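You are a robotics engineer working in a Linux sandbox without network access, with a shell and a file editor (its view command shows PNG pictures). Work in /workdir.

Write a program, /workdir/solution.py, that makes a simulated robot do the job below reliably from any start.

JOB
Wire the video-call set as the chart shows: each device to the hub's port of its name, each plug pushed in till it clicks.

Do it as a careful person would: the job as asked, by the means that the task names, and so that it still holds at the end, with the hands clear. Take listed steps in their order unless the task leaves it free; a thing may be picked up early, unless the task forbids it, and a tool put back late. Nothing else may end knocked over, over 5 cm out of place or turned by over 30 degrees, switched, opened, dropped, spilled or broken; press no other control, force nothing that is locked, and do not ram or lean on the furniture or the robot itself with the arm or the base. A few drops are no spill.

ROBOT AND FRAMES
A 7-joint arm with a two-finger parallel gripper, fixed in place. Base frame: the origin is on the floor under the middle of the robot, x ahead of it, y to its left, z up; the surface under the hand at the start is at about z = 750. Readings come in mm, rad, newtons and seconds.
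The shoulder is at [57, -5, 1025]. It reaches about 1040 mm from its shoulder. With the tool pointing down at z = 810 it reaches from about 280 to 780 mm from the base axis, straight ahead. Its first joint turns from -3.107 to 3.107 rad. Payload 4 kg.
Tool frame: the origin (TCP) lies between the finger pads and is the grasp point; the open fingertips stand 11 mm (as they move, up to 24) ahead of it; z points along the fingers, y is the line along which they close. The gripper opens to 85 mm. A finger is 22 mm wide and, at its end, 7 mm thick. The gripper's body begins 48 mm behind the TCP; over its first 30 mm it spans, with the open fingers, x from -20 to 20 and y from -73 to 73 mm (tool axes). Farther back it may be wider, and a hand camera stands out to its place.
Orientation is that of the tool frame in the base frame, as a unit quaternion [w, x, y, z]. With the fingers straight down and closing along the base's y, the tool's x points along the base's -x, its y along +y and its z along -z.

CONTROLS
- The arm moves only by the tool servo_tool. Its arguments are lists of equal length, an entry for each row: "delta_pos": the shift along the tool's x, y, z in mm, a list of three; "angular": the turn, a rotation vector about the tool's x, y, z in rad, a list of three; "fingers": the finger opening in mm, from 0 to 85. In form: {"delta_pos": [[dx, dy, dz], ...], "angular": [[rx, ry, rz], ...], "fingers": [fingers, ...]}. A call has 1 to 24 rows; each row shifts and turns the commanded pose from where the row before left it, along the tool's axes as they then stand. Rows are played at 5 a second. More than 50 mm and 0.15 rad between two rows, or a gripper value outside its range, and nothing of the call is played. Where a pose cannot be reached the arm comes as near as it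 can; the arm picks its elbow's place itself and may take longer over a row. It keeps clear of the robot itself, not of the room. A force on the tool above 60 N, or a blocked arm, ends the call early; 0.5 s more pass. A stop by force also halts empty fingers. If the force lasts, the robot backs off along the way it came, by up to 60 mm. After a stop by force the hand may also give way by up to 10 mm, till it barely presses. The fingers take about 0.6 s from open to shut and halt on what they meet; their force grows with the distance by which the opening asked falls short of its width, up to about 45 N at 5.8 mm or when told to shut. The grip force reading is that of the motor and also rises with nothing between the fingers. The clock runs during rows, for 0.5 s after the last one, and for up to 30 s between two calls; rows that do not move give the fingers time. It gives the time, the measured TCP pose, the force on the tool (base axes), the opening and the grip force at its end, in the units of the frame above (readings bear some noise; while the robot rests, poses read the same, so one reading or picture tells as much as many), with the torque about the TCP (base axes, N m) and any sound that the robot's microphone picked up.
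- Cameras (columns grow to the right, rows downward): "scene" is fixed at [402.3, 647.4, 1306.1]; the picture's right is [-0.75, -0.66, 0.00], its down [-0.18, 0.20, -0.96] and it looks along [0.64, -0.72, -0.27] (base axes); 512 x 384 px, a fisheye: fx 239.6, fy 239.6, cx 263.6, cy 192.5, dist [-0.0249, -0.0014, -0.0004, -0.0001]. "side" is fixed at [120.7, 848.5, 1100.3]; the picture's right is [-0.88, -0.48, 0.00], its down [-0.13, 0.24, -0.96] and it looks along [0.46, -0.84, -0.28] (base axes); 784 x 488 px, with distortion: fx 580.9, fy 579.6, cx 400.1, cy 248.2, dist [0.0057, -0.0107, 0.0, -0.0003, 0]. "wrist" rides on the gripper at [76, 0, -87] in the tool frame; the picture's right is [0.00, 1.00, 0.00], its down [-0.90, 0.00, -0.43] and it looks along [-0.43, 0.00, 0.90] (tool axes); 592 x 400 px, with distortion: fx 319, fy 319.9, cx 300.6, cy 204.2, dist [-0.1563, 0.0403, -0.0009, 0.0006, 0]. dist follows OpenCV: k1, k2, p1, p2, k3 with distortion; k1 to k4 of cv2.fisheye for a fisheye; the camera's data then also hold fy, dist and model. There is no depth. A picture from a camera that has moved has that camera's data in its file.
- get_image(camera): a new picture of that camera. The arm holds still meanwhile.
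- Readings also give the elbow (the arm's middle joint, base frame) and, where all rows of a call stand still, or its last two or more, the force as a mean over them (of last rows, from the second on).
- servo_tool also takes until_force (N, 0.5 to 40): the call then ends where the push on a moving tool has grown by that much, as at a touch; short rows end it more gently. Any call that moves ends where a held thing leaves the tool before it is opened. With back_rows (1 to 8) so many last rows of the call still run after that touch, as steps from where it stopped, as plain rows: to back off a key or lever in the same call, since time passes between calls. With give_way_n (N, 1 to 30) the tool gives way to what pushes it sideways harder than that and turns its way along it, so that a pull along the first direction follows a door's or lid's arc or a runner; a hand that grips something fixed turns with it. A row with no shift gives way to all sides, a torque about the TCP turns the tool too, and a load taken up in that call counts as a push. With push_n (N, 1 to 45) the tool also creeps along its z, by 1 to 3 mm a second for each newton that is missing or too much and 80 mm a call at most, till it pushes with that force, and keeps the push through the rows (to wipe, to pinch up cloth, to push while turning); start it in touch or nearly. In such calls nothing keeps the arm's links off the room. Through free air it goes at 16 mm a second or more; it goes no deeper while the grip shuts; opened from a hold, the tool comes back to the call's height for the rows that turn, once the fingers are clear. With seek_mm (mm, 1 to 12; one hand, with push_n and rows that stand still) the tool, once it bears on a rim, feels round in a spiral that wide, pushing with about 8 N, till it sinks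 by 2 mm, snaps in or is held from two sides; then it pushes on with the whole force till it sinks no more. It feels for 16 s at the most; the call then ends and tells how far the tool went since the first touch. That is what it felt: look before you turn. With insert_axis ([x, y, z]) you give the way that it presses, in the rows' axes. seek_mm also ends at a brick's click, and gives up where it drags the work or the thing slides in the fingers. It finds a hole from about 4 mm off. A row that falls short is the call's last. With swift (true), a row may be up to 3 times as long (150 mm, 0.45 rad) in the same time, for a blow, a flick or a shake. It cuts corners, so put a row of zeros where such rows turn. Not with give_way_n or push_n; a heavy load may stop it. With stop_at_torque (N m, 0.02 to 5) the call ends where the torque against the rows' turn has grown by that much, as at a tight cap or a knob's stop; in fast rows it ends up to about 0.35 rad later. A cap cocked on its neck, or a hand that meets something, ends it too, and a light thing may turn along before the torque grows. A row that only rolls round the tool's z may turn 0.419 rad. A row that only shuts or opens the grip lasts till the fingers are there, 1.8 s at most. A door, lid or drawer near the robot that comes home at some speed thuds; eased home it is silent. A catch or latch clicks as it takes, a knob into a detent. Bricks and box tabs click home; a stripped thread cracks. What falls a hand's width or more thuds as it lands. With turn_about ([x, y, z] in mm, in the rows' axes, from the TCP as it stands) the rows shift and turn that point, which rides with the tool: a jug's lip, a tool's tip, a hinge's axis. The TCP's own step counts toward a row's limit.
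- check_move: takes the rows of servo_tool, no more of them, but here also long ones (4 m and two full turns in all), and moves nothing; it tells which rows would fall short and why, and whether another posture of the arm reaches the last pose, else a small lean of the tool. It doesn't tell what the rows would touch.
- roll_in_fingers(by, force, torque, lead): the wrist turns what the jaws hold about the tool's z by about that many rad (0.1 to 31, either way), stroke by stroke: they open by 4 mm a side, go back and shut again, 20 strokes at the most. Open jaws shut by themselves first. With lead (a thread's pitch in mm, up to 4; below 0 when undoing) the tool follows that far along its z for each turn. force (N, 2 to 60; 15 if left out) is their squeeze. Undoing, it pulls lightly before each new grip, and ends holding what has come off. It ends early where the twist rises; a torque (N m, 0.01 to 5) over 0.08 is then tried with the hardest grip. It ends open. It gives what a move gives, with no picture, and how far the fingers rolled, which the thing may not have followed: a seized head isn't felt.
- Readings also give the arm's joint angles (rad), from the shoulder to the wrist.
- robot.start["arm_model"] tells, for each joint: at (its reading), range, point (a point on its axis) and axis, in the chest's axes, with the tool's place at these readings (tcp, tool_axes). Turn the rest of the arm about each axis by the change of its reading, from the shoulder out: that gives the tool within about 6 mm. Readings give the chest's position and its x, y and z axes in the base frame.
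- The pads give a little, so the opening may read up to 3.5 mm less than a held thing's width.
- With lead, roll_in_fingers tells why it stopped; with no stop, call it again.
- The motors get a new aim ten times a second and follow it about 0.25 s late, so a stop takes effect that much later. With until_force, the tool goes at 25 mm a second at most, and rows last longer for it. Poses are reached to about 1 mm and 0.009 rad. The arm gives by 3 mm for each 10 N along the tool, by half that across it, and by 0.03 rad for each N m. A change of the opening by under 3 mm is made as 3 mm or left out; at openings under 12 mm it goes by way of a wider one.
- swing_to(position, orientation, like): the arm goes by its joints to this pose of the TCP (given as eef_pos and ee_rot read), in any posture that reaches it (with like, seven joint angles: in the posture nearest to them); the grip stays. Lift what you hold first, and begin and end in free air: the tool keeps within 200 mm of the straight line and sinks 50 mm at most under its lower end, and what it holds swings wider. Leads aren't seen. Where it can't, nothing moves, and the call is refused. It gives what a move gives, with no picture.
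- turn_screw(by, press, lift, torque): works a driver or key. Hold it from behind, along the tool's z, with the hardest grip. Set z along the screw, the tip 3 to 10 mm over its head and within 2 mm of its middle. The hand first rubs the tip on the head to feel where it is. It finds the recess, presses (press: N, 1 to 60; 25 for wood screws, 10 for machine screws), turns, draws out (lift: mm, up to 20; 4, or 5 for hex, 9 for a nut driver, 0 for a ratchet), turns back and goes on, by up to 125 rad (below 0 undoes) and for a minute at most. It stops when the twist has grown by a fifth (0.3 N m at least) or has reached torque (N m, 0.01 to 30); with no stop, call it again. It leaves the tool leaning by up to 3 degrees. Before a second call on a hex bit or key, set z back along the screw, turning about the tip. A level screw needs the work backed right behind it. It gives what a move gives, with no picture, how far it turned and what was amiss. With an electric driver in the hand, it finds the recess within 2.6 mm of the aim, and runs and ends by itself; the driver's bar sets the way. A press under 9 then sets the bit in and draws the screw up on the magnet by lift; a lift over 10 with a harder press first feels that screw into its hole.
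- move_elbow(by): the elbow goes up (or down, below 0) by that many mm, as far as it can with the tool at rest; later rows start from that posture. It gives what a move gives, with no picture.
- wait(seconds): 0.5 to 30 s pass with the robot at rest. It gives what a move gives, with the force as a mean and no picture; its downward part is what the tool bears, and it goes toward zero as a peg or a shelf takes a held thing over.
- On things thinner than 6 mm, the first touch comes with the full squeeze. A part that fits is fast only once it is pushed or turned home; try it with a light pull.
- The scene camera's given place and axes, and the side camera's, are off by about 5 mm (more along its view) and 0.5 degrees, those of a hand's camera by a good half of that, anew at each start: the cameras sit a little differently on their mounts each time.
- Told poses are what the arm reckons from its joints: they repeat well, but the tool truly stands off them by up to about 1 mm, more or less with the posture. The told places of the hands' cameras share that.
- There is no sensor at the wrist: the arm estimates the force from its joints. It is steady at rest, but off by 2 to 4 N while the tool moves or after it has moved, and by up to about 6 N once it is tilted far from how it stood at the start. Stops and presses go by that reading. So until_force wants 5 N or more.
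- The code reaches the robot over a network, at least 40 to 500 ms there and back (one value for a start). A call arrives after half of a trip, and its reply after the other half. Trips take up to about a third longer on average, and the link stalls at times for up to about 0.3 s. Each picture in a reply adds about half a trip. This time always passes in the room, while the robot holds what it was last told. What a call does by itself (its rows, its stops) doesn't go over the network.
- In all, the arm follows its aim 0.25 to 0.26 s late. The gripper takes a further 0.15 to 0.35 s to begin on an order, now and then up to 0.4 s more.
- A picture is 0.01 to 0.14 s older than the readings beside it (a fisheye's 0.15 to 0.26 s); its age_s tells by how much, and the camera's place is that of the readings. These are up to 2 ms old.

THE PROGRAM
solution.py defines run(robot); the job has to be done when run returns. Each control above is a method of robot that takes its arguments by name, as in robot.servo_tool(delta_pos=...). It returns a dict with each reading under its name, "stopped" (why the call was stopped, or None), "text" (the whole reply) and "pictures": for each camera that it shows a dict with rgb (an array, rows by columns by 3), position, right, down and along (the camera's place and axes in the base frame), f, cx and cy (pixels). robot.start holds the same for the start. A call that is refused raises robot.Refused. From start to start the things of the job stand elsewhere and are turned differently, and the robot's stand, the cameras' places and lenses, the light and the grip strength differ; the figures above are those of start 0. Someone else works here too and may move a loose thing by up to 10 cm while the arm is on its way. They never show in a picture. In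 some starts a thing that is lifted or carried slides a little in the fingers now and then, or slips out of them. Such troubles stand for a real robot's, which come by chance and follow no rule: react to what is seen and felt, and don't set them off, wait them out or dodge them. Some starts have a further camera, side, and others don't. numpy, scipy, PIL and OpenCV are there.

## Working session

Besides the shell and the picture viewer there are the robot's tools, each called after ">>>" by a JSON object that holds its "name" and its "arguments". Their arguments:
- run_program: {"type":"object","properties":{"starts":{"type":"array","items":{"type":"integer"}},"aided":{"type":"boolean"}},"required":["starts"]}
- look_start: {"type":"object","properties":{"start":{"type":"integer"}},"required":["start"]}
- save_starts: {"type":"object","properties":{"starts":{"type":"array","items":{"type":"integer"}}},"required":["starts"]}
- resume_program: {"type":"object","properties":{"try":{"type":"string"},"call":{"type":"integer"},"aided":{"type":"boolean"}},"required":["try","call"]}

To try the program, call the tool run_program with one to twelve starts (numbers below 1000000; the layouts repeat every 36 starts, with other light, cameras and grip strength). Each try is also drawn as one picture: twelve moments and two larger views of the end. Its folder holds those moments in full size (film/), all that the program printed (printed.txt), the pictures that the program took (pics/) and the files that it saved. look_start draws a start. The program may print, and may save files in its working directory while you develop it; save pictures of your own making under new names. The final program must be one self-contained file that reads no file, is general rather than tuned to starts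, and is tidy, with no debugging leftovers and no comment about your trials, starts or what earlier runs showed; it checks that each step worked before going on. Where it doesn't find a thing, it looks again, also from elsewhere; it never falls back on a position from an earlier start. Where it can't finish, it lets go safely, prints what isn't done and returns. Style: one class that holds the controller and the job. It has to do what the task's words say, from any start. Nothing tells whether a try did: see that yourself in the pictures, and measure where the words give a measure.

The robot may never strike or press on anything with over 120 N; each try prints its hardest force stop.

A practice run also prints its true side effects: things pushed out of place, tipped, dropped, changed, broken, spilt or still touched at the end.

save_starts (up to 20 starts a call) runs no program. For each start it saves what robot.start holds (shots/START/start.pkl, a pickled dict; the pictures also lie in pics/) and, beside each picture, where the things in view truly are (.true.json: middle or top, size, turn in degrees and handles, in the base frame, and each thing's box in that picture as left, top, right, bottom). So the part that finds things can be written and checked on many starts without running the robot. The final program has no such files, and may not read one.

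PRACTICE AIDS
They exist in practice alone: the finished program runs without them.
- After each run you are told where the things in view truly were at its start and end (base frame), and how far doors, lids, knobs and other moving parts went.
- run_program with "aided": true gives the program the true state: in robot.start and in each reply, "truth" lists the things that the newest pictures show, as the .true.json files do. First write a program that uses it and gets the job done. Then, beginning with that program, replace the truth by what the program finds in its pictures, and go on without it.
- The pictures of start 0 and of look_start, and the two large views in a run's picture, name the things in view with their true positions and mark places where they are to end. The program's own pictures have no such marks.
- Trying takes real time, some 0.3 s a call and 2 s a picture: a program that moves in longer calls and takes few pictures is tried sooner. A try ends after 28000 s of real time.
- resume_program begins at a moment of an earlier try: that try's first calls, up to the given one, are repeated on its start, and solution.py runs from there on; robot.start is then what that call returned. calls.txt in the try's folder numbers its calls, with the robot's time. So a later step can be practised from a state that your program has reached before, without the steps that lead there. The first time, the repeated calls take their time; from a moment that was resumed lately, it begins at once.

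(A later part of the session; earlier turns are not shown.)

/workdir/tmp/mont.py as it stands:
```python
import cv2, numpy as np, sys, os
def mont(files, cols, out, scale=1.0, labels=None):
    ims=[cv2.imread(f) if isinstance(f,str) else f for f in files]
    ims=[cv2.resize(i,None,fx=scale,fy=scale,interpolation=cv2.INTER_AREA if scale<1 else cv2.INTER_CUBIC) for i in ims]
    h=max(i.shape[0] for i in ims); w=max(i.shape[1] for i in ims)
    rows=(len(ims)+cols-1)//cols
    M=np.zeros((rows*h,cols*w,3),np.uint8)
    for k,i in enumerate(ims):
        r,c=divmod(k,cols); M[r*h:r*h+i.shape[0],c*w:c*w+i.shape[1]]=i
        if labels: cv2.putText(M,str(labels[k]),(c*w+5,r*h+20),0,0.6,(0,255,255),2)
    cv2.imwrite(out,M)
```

View /workdir/tmp/b.png

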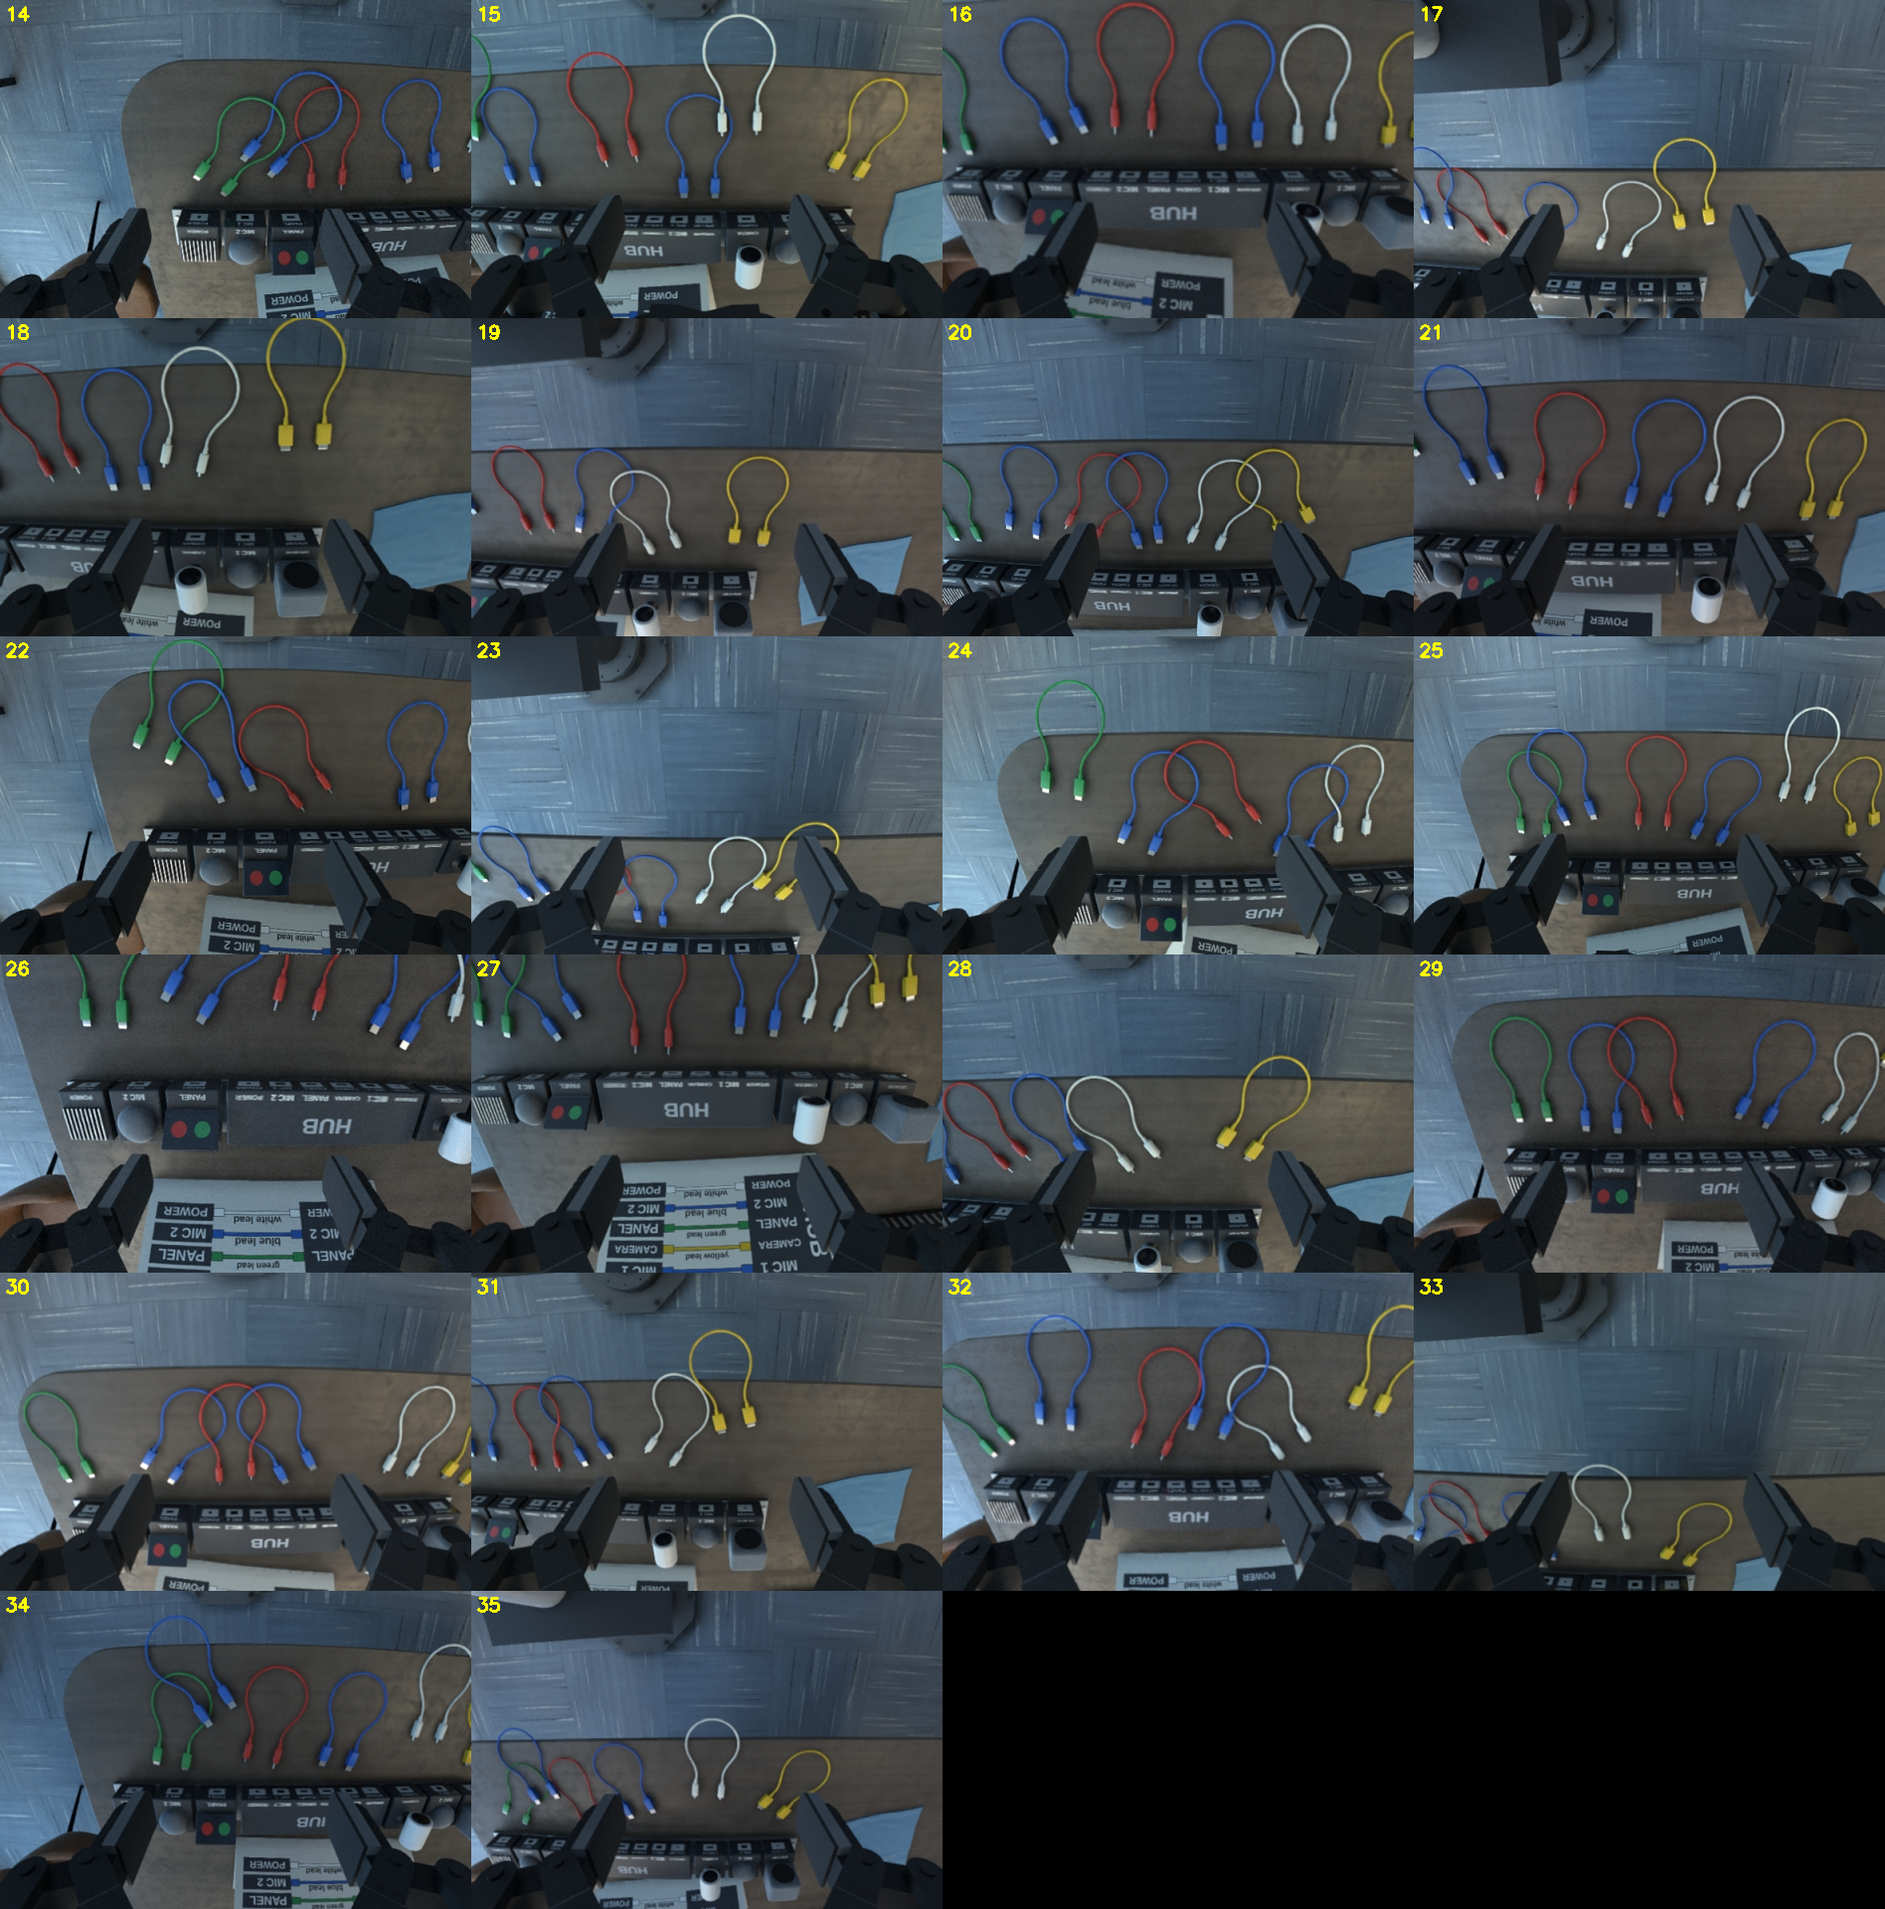

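```bash
cd /workdir; cat > tmp/base.py <<'E'
import numpy as np, cv2, pickle, json
from scipy.spatial.transform import Rotation as Rot

class Cam:
    def __init__(s, p):
        s.rgb = p.get('rgb'); s.pos = np.array(p['position'], float)
        R = np.array([p['right'], p['down'], p['along']], float)
        u, _, vt = np.linalg.svd(R); s.R = u @ vt
        s.K = np.array([[p['f'], 0, p['cx']], [0, p.get('fy', p['f']), p['cy']], [0, 0, 1.]])
        s.d = np.array(p.get('dist', [0]*5), float)
    def proj(s, P):
        P = np.asarray(P, float); q = (P - s.pos) @ s.R.T
        x = q[..., 0] / q[..., 2]; y = q[..., 1] / q[..., 2]
        k1, k2, p1, p2, k3 = s.d; r2 = x*x + y*y
        f = 1 + r2*(k1 + r2*(k2 + r2*k3))
        xd = x*f + 2*p1*x*y + p2*(r2 + 2*x*x); yd = y*f + p1*(r2 + 2*y*y) + 2*p2*x*y
        return np.stack([s.K[0,0]*xd + s.K[0,2], s.K[1,1]*yd + s.K[1,2]], -1)
    def ray(s, uv):
        uv = np.asarray(uv, float).reshape(-1, 1, 2)
        n = cv2.undistortPointsIter(uv, s.K, s.d, None, None, (3, 50, 1e-9)).reshape(-1, 2)
        return np.c_[n, np.ones(len(n))] @ s.R
    def onz(s, uv, z):
        r = s.ray(uv); return s.pos + r * ((z - s.pos[2]) / r[:, 2])[:, None]
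    def plane(s, o, a, b, na, nb, interp=cv2.INTER_CUBIC):
        i, j = np.meshgrid(np.arange(na), np.arange(nb))
        P = np.asarray(o, float) + i[..., None]*np.asarray(a, float) + j[..., None]*np.asarray(b, float)
        uv = s.proj(P).astype(np.float32)
        return cv2.remap(s.rgb, uv[..., 0], uv[..., 1], interp)

def loadcam(png):
    p = json.load(open(png[:-4] + '.json')); p['rgb'] = cv2.imread(png)[..., ::-1].copy(); return Cam(p)

def pose(yaw=0., tilt=0.):
    R0 = np.diag([-1., 1., -1.])
    return Rot.from_euler('z', yaw).as_matrix() @ Rot.from_euler('y', -tilt).as_matrix() @ R0

class Arm:
    def __init__(s, robot):
        s.r = robot; s.last = robot.start; s.p = np.array(s.last['eef_pos'], float); s.R = s.rot(s.last); s.f = s.last['finger_gap']
    def rot(s, d):
        w, x, y, z = d['ee_rot']; return Rot.from_quat([x, y, z, w]).as_matrix()
    def go(s, p, R=None, f=None, step=45., n=None, hold=0, **kw):
        p = np.array(p, float); R = s.R if R is None else R; f = s.f if f is None else f
        rv = Rot.from_matrix(s.R.T @ R).as_rotvec()
        n = n or int(max(1, np.ceil(np.linalg.norm(p - s.p)/step), np.ceil(np.linalg.norm(rv)/0.14)))
        d = (p - s.p)/n; Rc = s.R; dp = []; an = []
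        for i in range(n):
            dp.append((Rc.T @ d).tolist()); an.append((rv/n).tolist()); Rc = Rc @ Rot.from_rotvec(rv/n).as_matrix()
        for i in range(hold): dp.append([0,0,0]); an.append([0,0,0])
        for i in range(0, len(dp), 24):
            s.last = s.r.servo_tool(delta_pos=dp[i:i+24], angular=an[i:i+24], fingers=[f]*len(dp[i:i+24]), **kw)
        s.p, s.R, s.f = p, R, f
        return s.last
E
python3 - <<'E'
import sys; sys.path.insert(0,'tmp')
from base import *
c=loadcam('shots/0/pics/000_wrist.png')
print(c.onz([[213,263],[405,263],[215,285],[410,285]],750))
print(c.onz([[213,285],[405,285]],795))
E
cat > solution.py <<'E'
import sys; sys.path.insert(0,'/workdir/tmp')
exec(open('/workdir/tmp/base.py').read())
def run(robot):
    a=Arm(robot)
    for y in (-200,-60,80,220,360):
        r=a.go([600,y,860],pose(0,np.radians(25)))
        print(r['text'], list(r['pictures']))
        r=robot.get_image(camera='wrist'); print(r['text'])
    r=a.go([600,80,860],pose(0,np.radians(0)))
    r=robot.get_image(camera='wrist')
    r=a.go([600,200,800],pose(0,np.radians(0)))
    r=robot.get_image(camera='wrist')
    r=a.go([600,200,900],pose(0,np.radians(0)),f=14)
    r=robot.get_image(camera='wrist')
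    r=robot.get_image(camera='side')
E
```

```text
[[674.11843724 -54.97074738 750.        ]
 [675.30447198 251.49627391 750.        ]
 [718.93760364 -57.73467897 750.        ]
 [720.86419098 267.53970807 750.        ]]
[[681.34244024 -45.21987365 795.        ]
 [682.69762946 239.64319171 795.        ]]
```

>>> {"name": "run_program", "arguments": {"starts": [0]}}

```text
start 0: the program ran to its end; ended at 19 s after 17 calls; force stops 0; side effects: none; picture: runs/004_start0/film.png
truly, at the start (base frame, mm): red lead middle [506.0, -22.0, 753.0]; red plug middle [588.0, 42.0, 756.0], turned -68.0 degrees; red plug middle [609.0, -10.0, 756.0], turned -68.0 degrees; blue lead middle [508.0, 245.0, 753.0]; blue plug middle [611.0, 232.0, 756.0], turned -113.0 degrees; blue plug middle [589.0, 180.0, 756.0], turned -113.0 degrees; yellow lead middle [454.0, 449.0, 752.0]; yellow plug middle [552.0, 473.0, 755.0], turned -92.0 degrees; yellow plug middle [550.0, 417.0, 755.0], turned -92.0 degrees; green lead middle [495.0, -236.0, 752.0]; green plug middle [597.0, -240.0, 755.0], turned -108.0 degrees; green plug middle [578.0, -293.0, 755.0], turned -109.0 degrees; blue lead middle [485.0, -189.0, 755.0]; blue plug middle [541.0, -108.0, 756.0], turned -54.0 degrees; blue plug middle [582.0, -142.0, 757.0], turned -50.0 degrees; white lead middle [409.0, 308.0, 751.0]
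truly, at the end (base frame, mm): red lead middle [506.0, -22.0, 753.0]; red plug middle [588.0, 42.0, 756.0], turned -68.0 degrees; red plug middle [609.0, -10.0, 756.0], turned -68.0 degrees; blue lead middle [508.0, 245.0, 753.0]; blue plug middle [611.0, 232.0, 756.0], turned -113.0 degrees; blue plug middle [589.0, 180.0, 756.0], turned -113.0 degrees; yellow lead middle [454.0, 449.0, 752.0]; yellow plug middle [552.0, 473.0, 755.0], turned -92.0 degrees; yellow plug middle [550.0, 417.0, 755.0], turned -92.0 degrees; green lead middle [495.0, -236.0, 752.0]; green plug middle [597.0, -240.0, 755.0], turned -108.0 degrees; green plug middle [578.0, -293.0, 755.0], turned -109.0 degrees; blue lead middle [485.0, -189.0, 755.0]; blue plug middle [541.0, -108.0, 756.0], turned -54.0 degrees; blue plug middle [582.0, -142.0, 757.0], turned -50.0 degrees; white lead middle [409.0, 308.0, 751.0]
clock: 2.6
eef_pos: [599.8, -200.2, 859.3]
ee_rot: [0.219, 0.0, 0.976, 0.001]
contact_force: [-0.3, 0.1, 0.5]
moment: [-0.05, -0.02, 0.25]
finger_gap: 85.0
grip_force: 0.2
joint angles: [-0.997, 0.805, -0.876, 1.765, 0.92, 0.517, 2.815]
elbow: [216.0, -255.8, 1320.0]
joints allow a turn about the tool's z of: [6.283, -0.524]
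chest position: [0.0, -0.2, 1024.7]
chest axes: [[1.0, -0.0001, 0.0], [0.0001, 1.0, 0.0], [0.0, 0.0, 1.0]] []
taken
clock: 4.8
eef_pos: [600.0, -59.6, 860.2]
ee_rot: [0.219, 0.0, 0.976, -0.001]
contact_force: [-0.1, -0.7, 0.7]
moment: [0.03, 0.05, 0.07]
finger_gap: 85.0
grip_force: 0.2
joint angles: [-0.611, 0.654, -0.684, 1.911, 1.019, 0.405, 2.37]
elbow: [264.2, -151.0, 1360.9]
joints allow a turn about the tool's z of: [6.283, -0.873]
chest position: [0.0, -0.2, 1024.7]
chest axes: [[1.0, 0.0, 0.0], [0.0, 1.0, 0.0], [0.0, 0.0, 1.0]] []
taken
clock: 6.9
eef_pos: [600.2, 79.8, 859.8]
ee_rot: [0.216, 0.001, 0.976, -0.003]
contact_force: [1.0, -0.8, -0.8]
moment: [-0.05, 0.07, 0.14]
finger_gap: 85.0
grip_force: 0.1
joint angles: [-0.195, 0.628, -0.567, 1.895, 1.077, 0.475, 2.002]
elbow: [299.0, -53.9, 1367.0]
joints allow a turn about the tool's z of: [6.283, -1.222]
chest position: [0.0, -0.2, 1024.7]
chest axes: [[1.0, 0.0, 0.0], [0.0, 1.0, 0.0], [0.0, 0.0, 1.0]] []
taken
clock: 9.0
eef_pos: [600.0, 220.2, 859.4]
ee_rot: [0.216, 0.0, 0.976, -0.002]
contact_force: [0.0, -1.0, 0.1]
moment: [-0.19, -0.03, 0.25]
finger_gap: 85.0
grip_force: 0.0
joint angles: [0.141, 0.705, -0.55, 1.73, 1.056, 0.651, 1.799]
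elbow: [328.1, 31.8, 1346.9]
joints allow a turn about the tool's z of: [6.283, -1.396]
chest position: [0.0, -0.2, 1024.7]
chest axes: [[1.0, 0.0, 0.0], [0.0, 1.0, 0.0], [0.0, 0.0, 1.0]] []
taken
clock: 11.1
eef_pos: [600.2, 360.3, 859.0]
ee_rot: [0.216, 0.0, 0.976, -0.002]
contact_force: [1.2, -1.0, 0.4]
moment: [-0.07, 0.22, 0.21]
finger_gap: 85.0
grip_force: 0.0
joint angles: [0.421, 0.852, -0.553, 1.419, 0.998, 0.867, 1.752]
elbow: [349.1, 123.0, 1304.9]
joints allow a turn about the tool's z of: [6.283, -1.396]
chest position: [0.0, -0.2, 1024.7]
chest axes: [[1.0, 0.0, 0.0], [0.0, 1.0, 0.0], [0.0, 0.0, 1.0]] []
taken
```

```bash
cd /workdir; ls runs/004_start0 runs/004_start0/*/; cat runs/004_start0/calls.txt | cut -c1-200; python3 -c "
import sys,glob; sys.path.insert(0,'tmp')
from mont import *
fs=sorted(glob.glob('runs/004_start0/pics/*wrist.png'))
print(fs)
mont(fs[1:7],2,'tmp/b.png',1.6)
mont(fs[7:]+sorted(glob.glob('runs/004_start0/pics/*side.png'))[-1:],2,'tmp/a.png',1.3)
"
```

```text
runs/004_start0:
calls.txt
film
film.png
pics
printed.txt
solution.py

runs/004_start0/film/:
00_0s.png
01_0s.png
02_5s.png
03_5s.png
04_5s.png
05_11s.png
06_11s.png
07_16s.png
08_16s.png
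09_16s.png
10_19s.png
11_19s.png

runs/004_start0/pics/:
000_scene.json
000_scene.png
000_side.json
000_side.png
000_wrist.json
000_wrist.png
002_wrist.json
002_wrist.png
004_wrist.json
004_wrist.png
007_wrist.json
007_wrist.png
009_wrist.json
009_wrist.png
012_wrist.json
012_wrist.png
014_wrist.json
014_wrist.png
016_wrist.json
016_wrist.png
019_wrist.json
019_wrist.png
020_side.json
020_side.png
1 2.6 s servo_tool
2 3.0 s get_image
3 4.8 s servo_tool
4 5.1 s get_image
5 6.9 s servo_tool
6 7.2 s get_image
7 9.0 s servo_tool
8 9.3 s get_image
9 11.1 s servo_tool
10 11.5 s get_image
11 13.8 s servo_tool
12 14.2 s get_image
13 15.8 s servo_tool
14 16.1 s get_image
15 17.9 s servo_tool
16 18.2 s get_image
17 18.8 s get_image
['runs/004_start0/pics/000_wrist.png', 'runs/004_start0/pics/002_wrist.png', 'runs/004_start0/pics/004_wrist.png', 'runs/004_start0/pics/007_wrist.png', 'runs/004_start0/pics/009_wrist.png', 'runs/004_start0/pics/012_wrist.png', 'runs/004_start0/pics/014_wrist.png', 'runs/004_start0/pics/016_wrist.png', 'runs/004_start0/pics/019_wrist.png']
```

View /workdir/tmp/b.png

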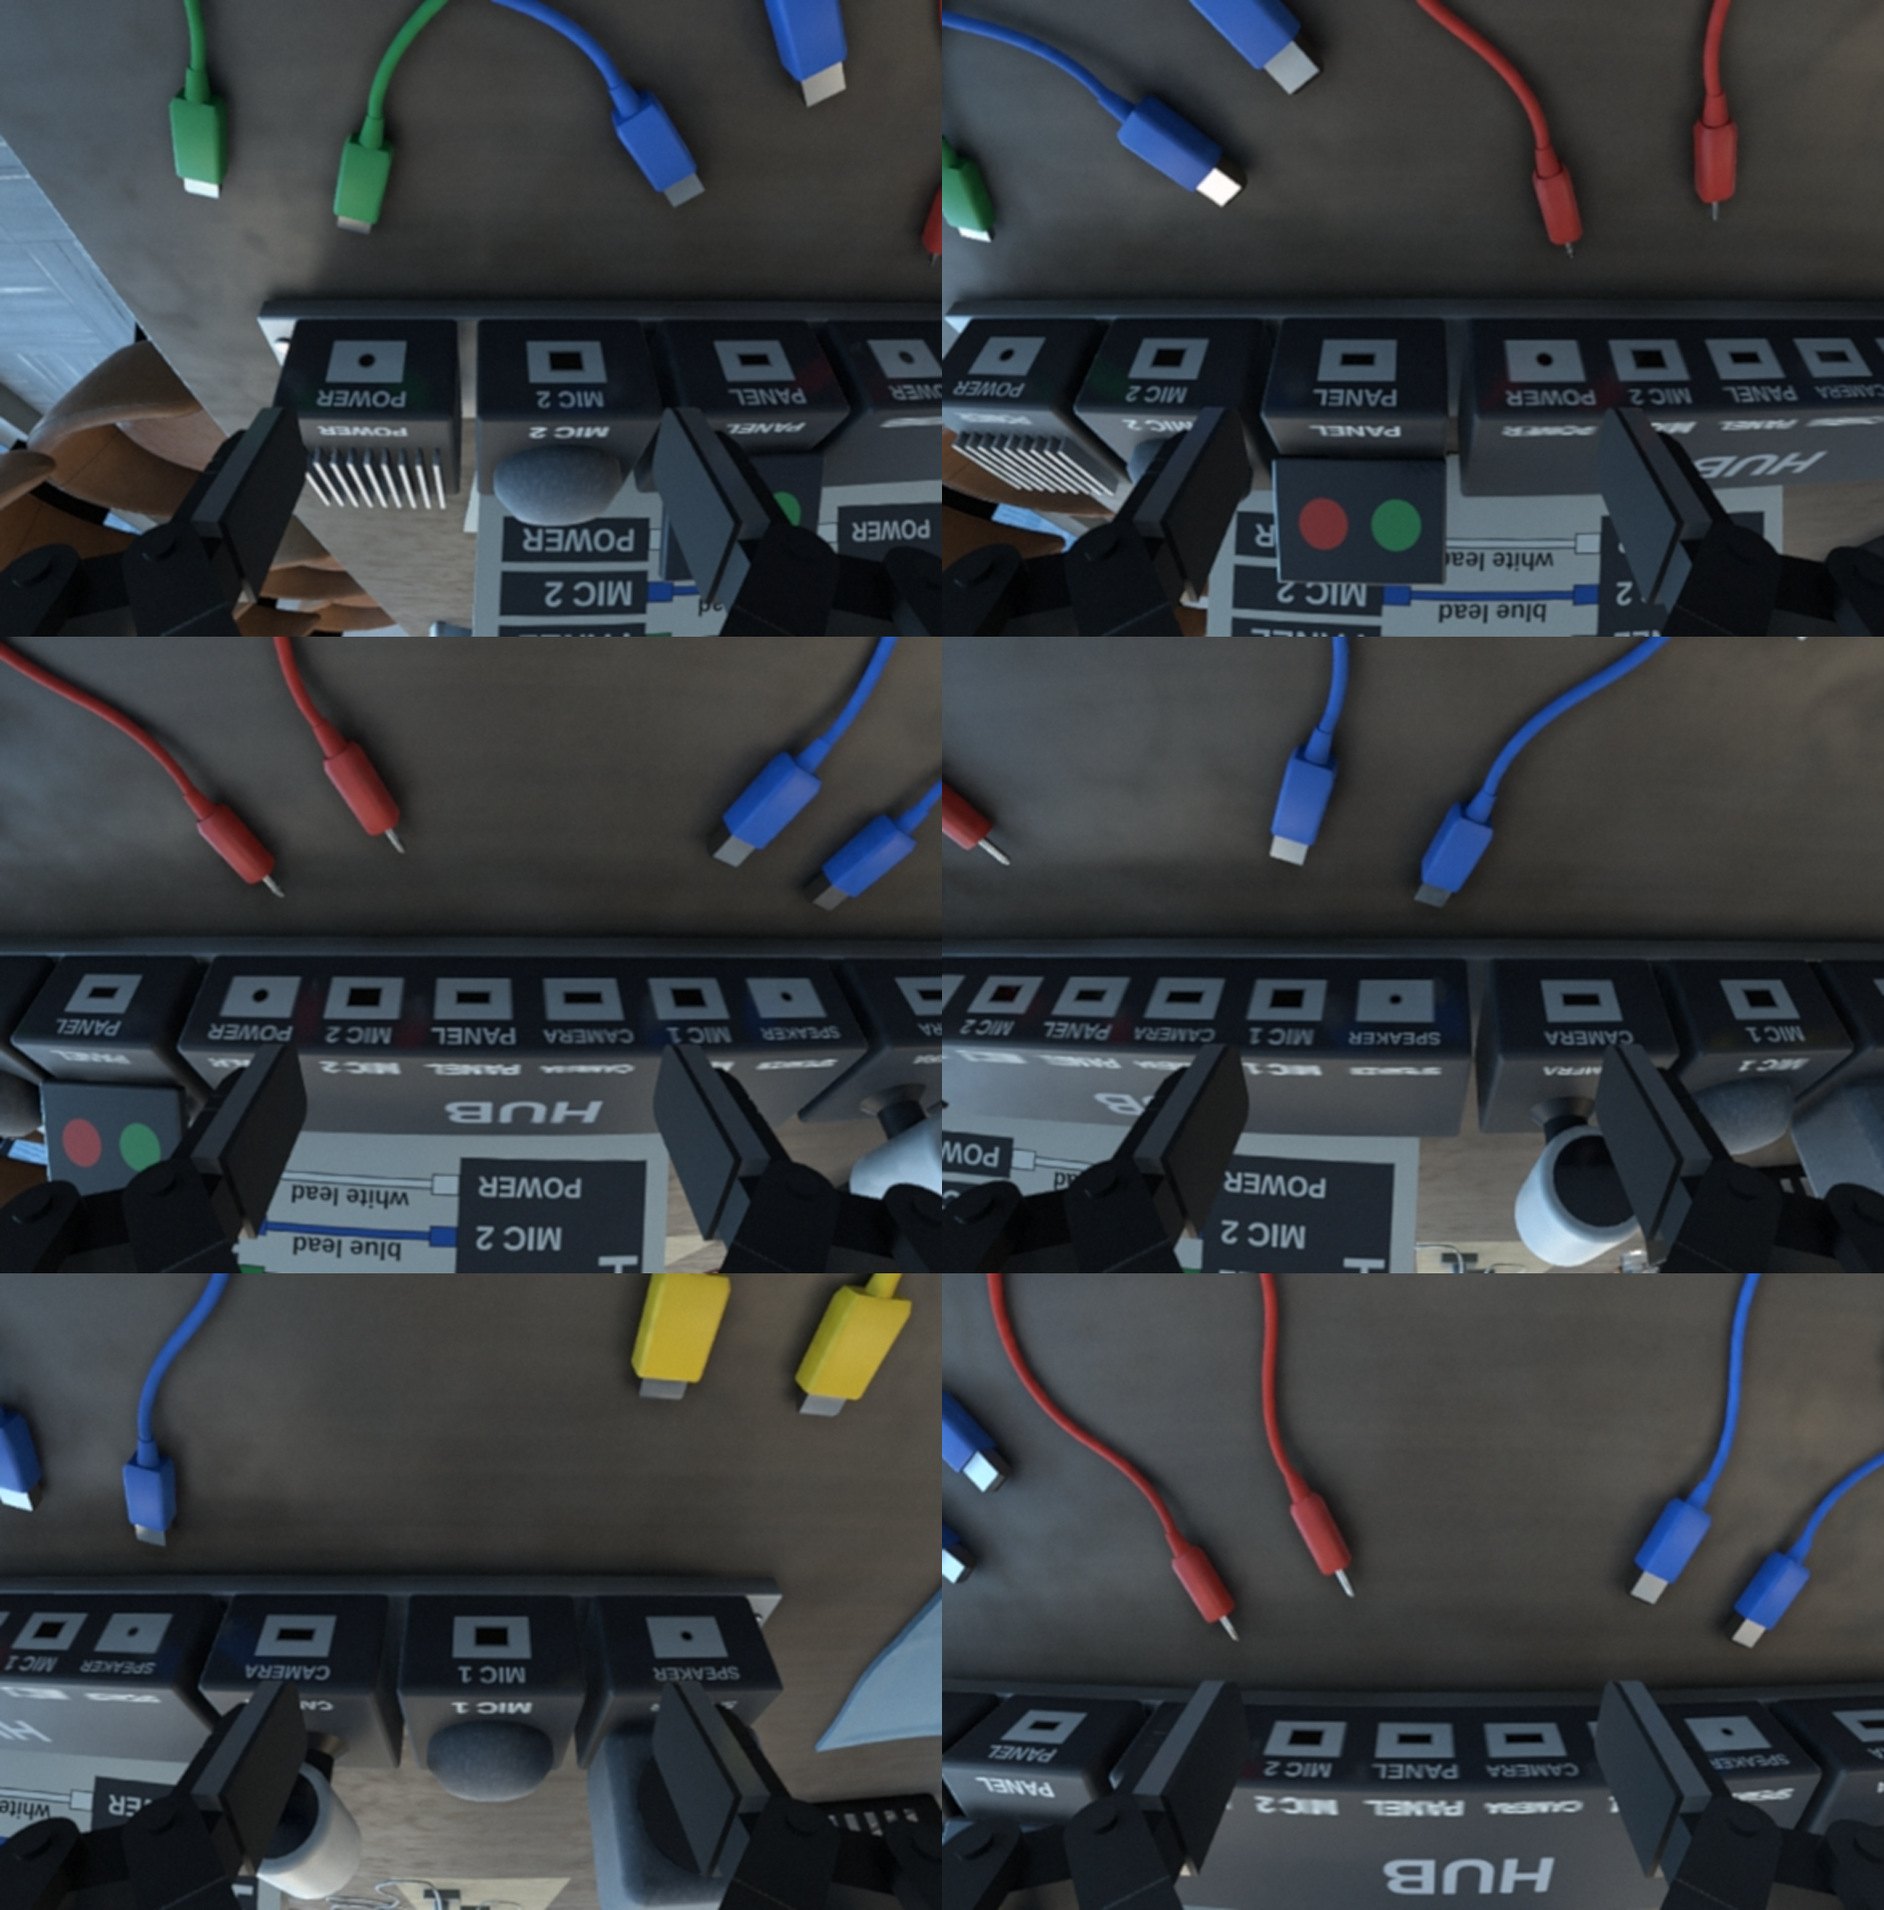

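View /workdir/tmp/a.png

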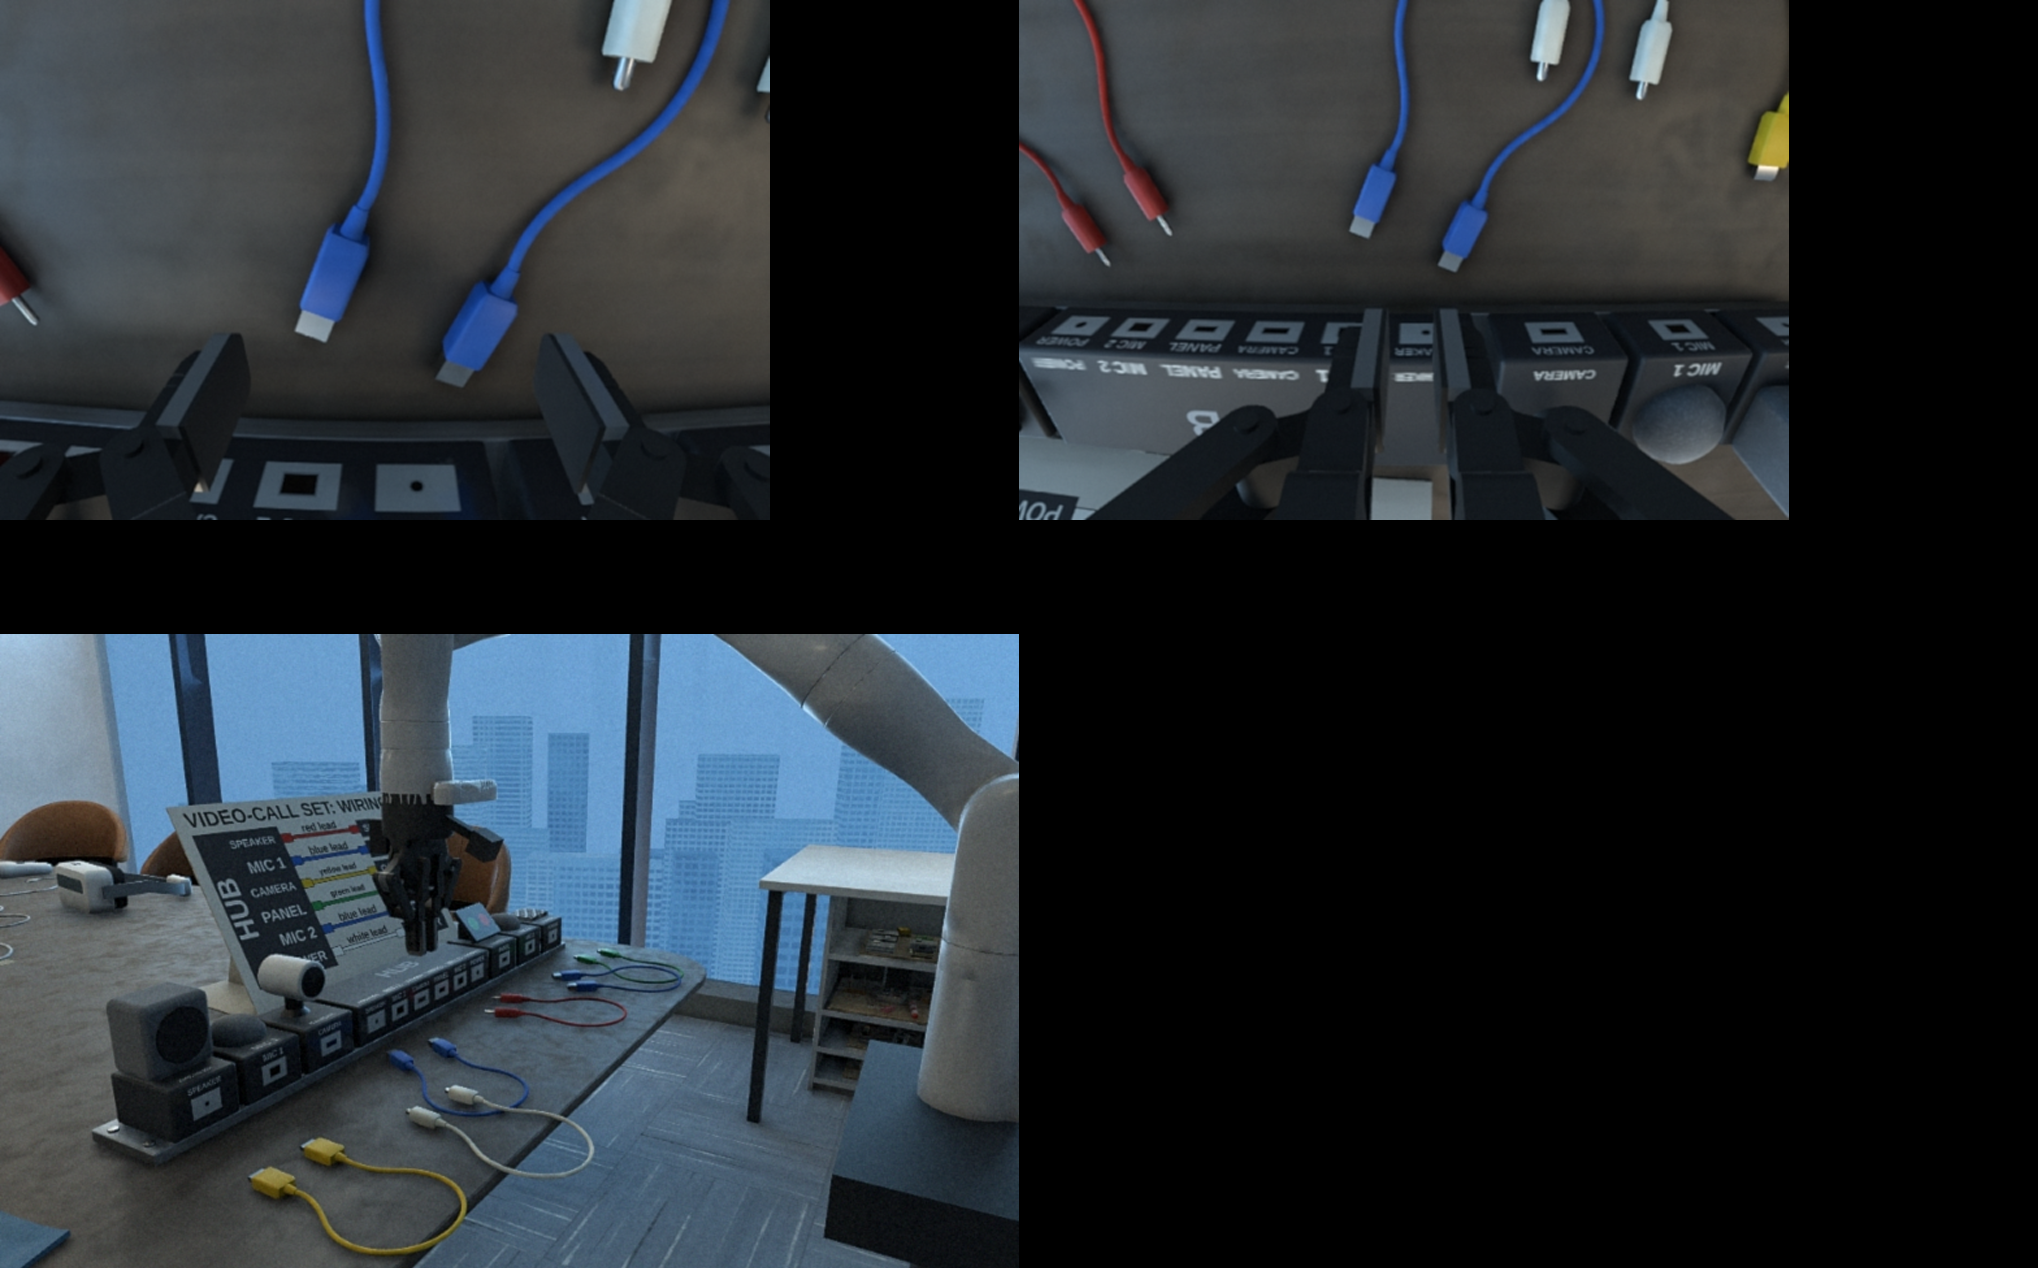

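```bash
cd /workdir; cat > tmp/m1.py <<'E'
import sys,glob; sys.path.insert(0,'tmp')
from base import *
fs=sorted(glob.glob('runs/004_start0/pics/*wrist.png'))
cs=[loadcam(f) for f in fs]
def tri(obs):
    A=np.zeros((3,3));b=np.zeros(3)
    for i,uv in obs:
        r=cs[i].ray(uv)[0]; r/=np.linalg.norm(r); M=np.eye(3)-np.outer(r,r); A+=M; b+=M@cs[i].pos
    return np.linalg.solve(A,b)
def m(i,x,y): 
    k=i-1; return (i,[(x-(k%2)*947.2+.5)/1.6-.5,(y-(k//2)*640+.5)/1.6-.5])
print(tri([m(1,369,362),m(2,1012,357)]))
print(tri([m(2,1552,361),m(3,262,1000)]))
print(tri([m(3,790,1001),m(4,1403,1004),m(5,133,1640)]))
print(tri([m(4,1768,1003),m(5,493,1645)]))
ims=[]
for c in cs[1:6]:
    ims.append(c.plane([678,470,830],[0,-.4,0],[0,0,-.4],1900,220))
im=np.vstack(ims)
cv2.imwrite('tmp/a.png',(np.clip(im[...,::-1]*1.6,0,255)).astype(np.uint8))
E
python3 tmp/m1.py
```

```text
[ 660.04349975 -245.06271917  786.48758732]
[660.51568127 -10.31619074 786.46246804]
[659.64076402 209.96842762 787.08024405]
[659.64847396 364.33804959 787.54465414]
```

View /workdir/tmp/a.png

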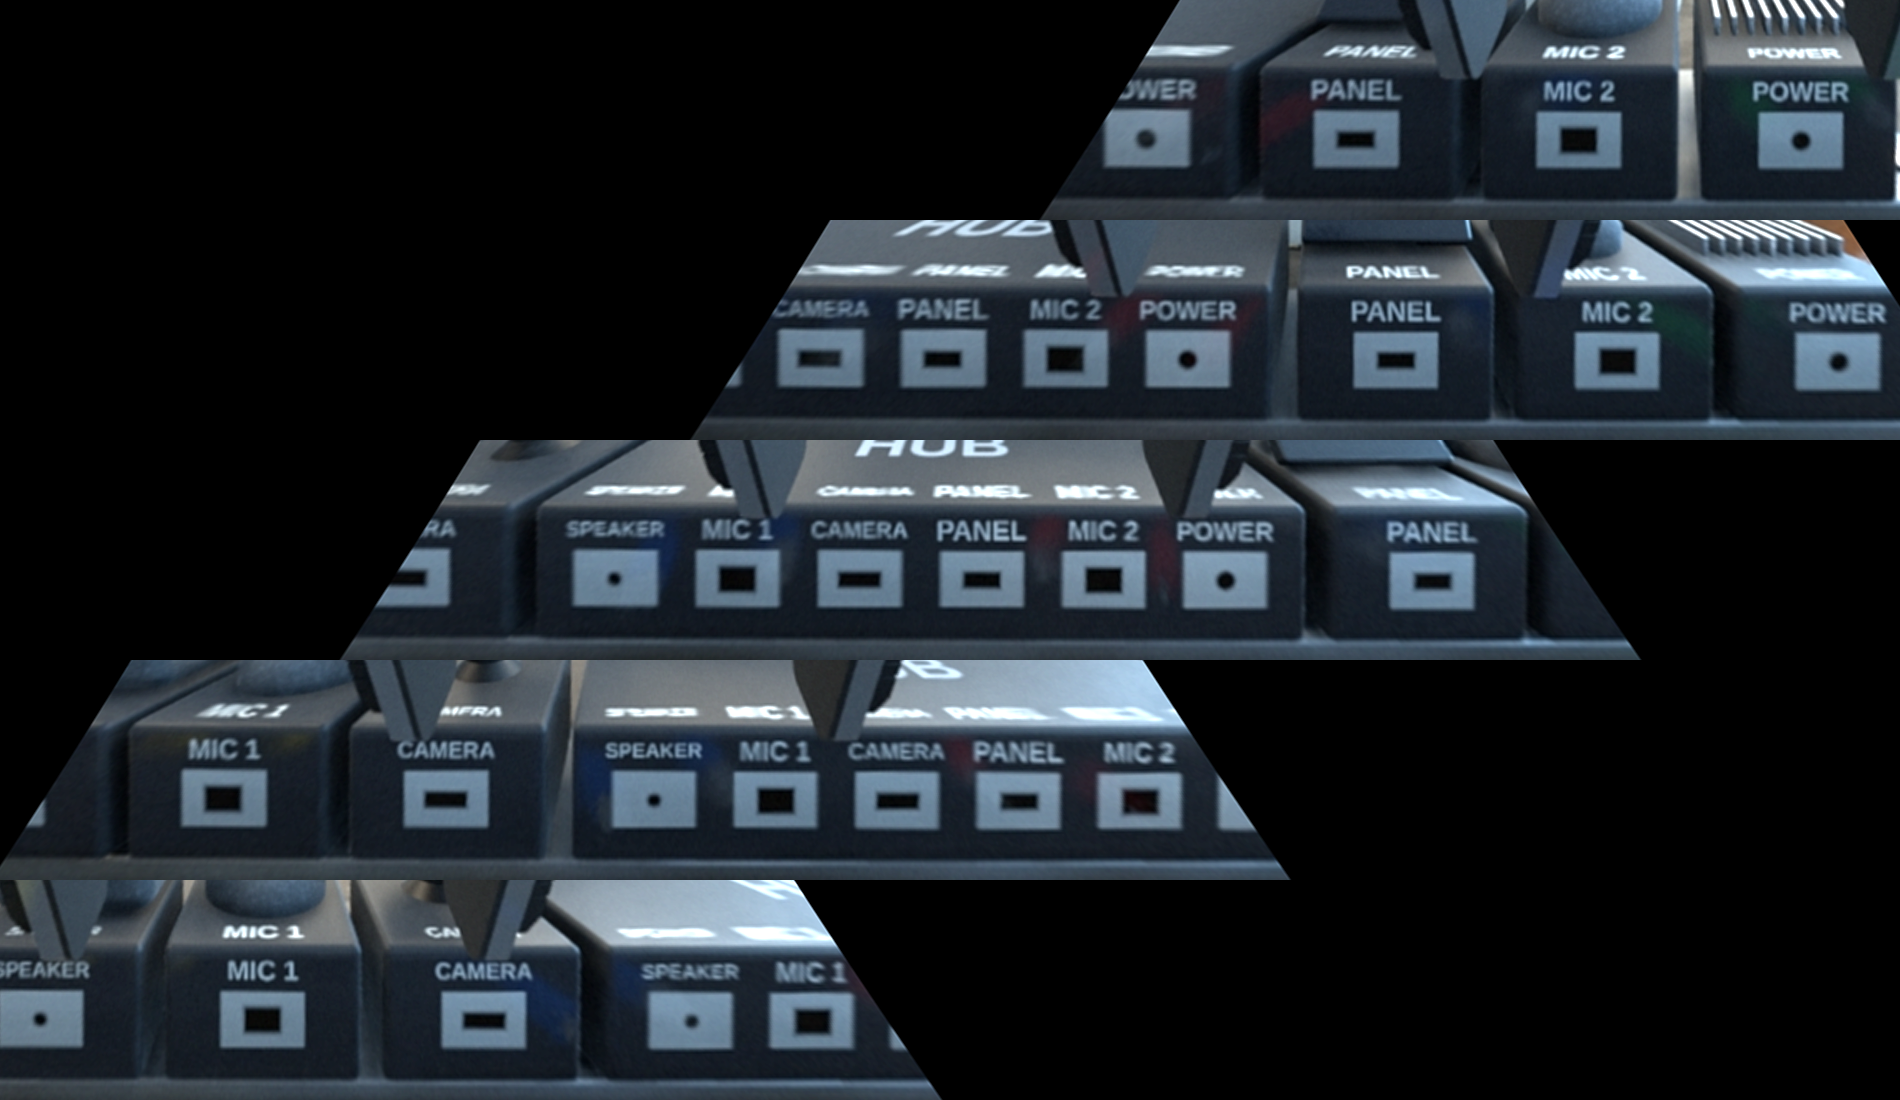

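```bash
cd /workdir; cat > solution.py <<'E'
import sys; sys.path.insert(0,'/workdir/tmp')
exec(open('/workdir/tmp/base.py').read())
def run(robot):
    a=Arm(robot)
    for (x,y,yaw) in [(597,-240,-18),(588,42,22),(589,180,-23),(502,270,-7),(550,417,-2)]:
        d=np.array([np.cos(np.radians(yaw)),np.sin(np.radians(yaw)),0]); n=np.array([-d[1],d[0],0])
        c=np.array([x,y,0.])
        a.go(a.p*[1,1,0]+[0,0,870])
        a.go(c+[0,0,870],pose(np.radians(yaw),0))
        # from straight above
        a.go(c+d*45+[0,0,830] if x<560 else c+d*40+[0,0,850],pose(np.radians(yaw),0 if x>560 else -.2),hold=2)
        robot.get_image(camera='wrist')
        a.go(c+[0,0,800],pose(np.radians(yaw),np.radians(0)),hold=2)
        robot.get_image(camera='wrist')
        a.go(c+[0,0,810],pose(np.radians(yaw)+(1.3 if y<100 else -1.3),np.radians(10)),hold=2)
        robot.get_image(camera='wrist')
        a.go(c+[0,0,870],pose(np.radians(yaw),0))
E
```

```text
(no output)
```

>>> {"name": "run_program", "arguments": {"starts": [0]}}

```text
start 0: the program ran to its end; ended at 73 s after 45 calls; force stops 0; side effects: none; picture: runs/005_start0/film.png
truly, at the start (base frame, mm): red lead middle [506.0, -22.0, 753.0]; red plug middle [588.0, 42.0, 756.0], turned -68.0 degrees; red plug middle [609.0, -10.0, 756.0], turned -68.0 degrees; blue lead middle [508.0, 245.0, 753.0]; blue plug middle [611.0, 232.0, 756.0], turned -113.0 degrees; blue plug middle [589.0, 180.0, 756.0], turned -113.0 degrees; yellow lead middle [454.0, 449.0, 752.0]; yellow plug middle [552.0, 473.0, 755.0], turned -92.0 degrees; yellow plug middle [550.0, 417.0, 755.0], turned -92.0 degrees; green lead middle [495.0, -236.0, 752.0]; green plug middle [597.0, -240.0, 755.0], turned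 -108.0 degrees; green plug middle [578.0, -293.0, 755.0], turned -109.0 degrees; blue lead middle [485.0, -189.0, 755.0]; blue plug middle [541.0, -108.0, 756.0], turned -54.0 degrees; blue plug middle [582.0, -142.0, 757.0], turned -50.0 degrees; white lead middle [409.0, 308.0, 751.0]
truly, at the end (base frame, mm): red lead middle [506.0, -22.0, 753.0]; red plug middle [588.0, 42.0, 756.0], turned -68.0 degrees; red plug middle [609.0, -10.0, 756.0], turned -68.0 degrees; blue lead middle [508.0, 245.0, 753.0]; blue plug middle [611.0, 232.0, 756.0], turned -113.0 degrees; blue plug middle [589.0, 180.0, 756.0], turned -113.0 degrees; yellow lead middle [454.0, 449.0, 752.0]; yellow plug middle [552.0, 473.0, 755.0], turned -92.0 degrees; yellow plug middle [550.0, 417.0, 755.0], turned -92.0 degrees; green lead middle [495.0, -236.0, 752.0]; green plug middle [597.0, -240.0, 755.0], turned -108.0 degrees; green plug middle [578.0, -293.0, 755.0], turned -109.0 degrees; blue lead middle [485.0, -189.0, 755.0]; blue plug middle [541.0, -108.0, 756.0], turned -54.0 degrees; blue plug middle [582.0, -142.0, 757.0], turned -50.0 degrees; white lead middle [409.0, 308.0, 751.0]
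```

```bash
cd /workdir; cat > tmp/m2.py <<'E'
import sys,glob; sys.path.insert(0,'tmp')
from base import *
from mont import mont
fs=sorted(glob.glob('runs/005_start0/pics/*wrist.png'))[1:]
cs=[loadcam(f) for f in fs]
ims=[]
for k,(x,y,yaw) in enumerate([(597,-240,-18),(588,42,22),(589,180,-23),(502,270,-7),(550,417,-2)]):
    d=np.array([np.cos(np.radians(yaw)),np.sin(np.radians(yaw)),0]); n=np.array([-d[1],d[0],0])
    c=np.array([x,y,756.])
    for j in range(3):
        cam=cs[3*k+j]
        if j<2: im=cam.plane(c-d*40+n*20+[0,0,4],d/6,-n/6,480,240)
        else: im=cam.plane(c-d*40+[0,0,20],d/6,[0,0,-1/6],480,240)
        im=np.clip(im[...,::-1]*1.5,0,255).astype(np.uint8)
        for t in range(0,480,30): cv2.line(im,(t,0),(t,6 if t%60 else 14),(255,255,255))
        for t in range(0,240,30): cv2.line(im,(0,t),(6 if t%60 else 14,t),(255,255,255))
        ims.append(im)
mont(ims,3,'tmp/a.png')
E
python3 tmp/m2.py
```

```text
(no output)
```

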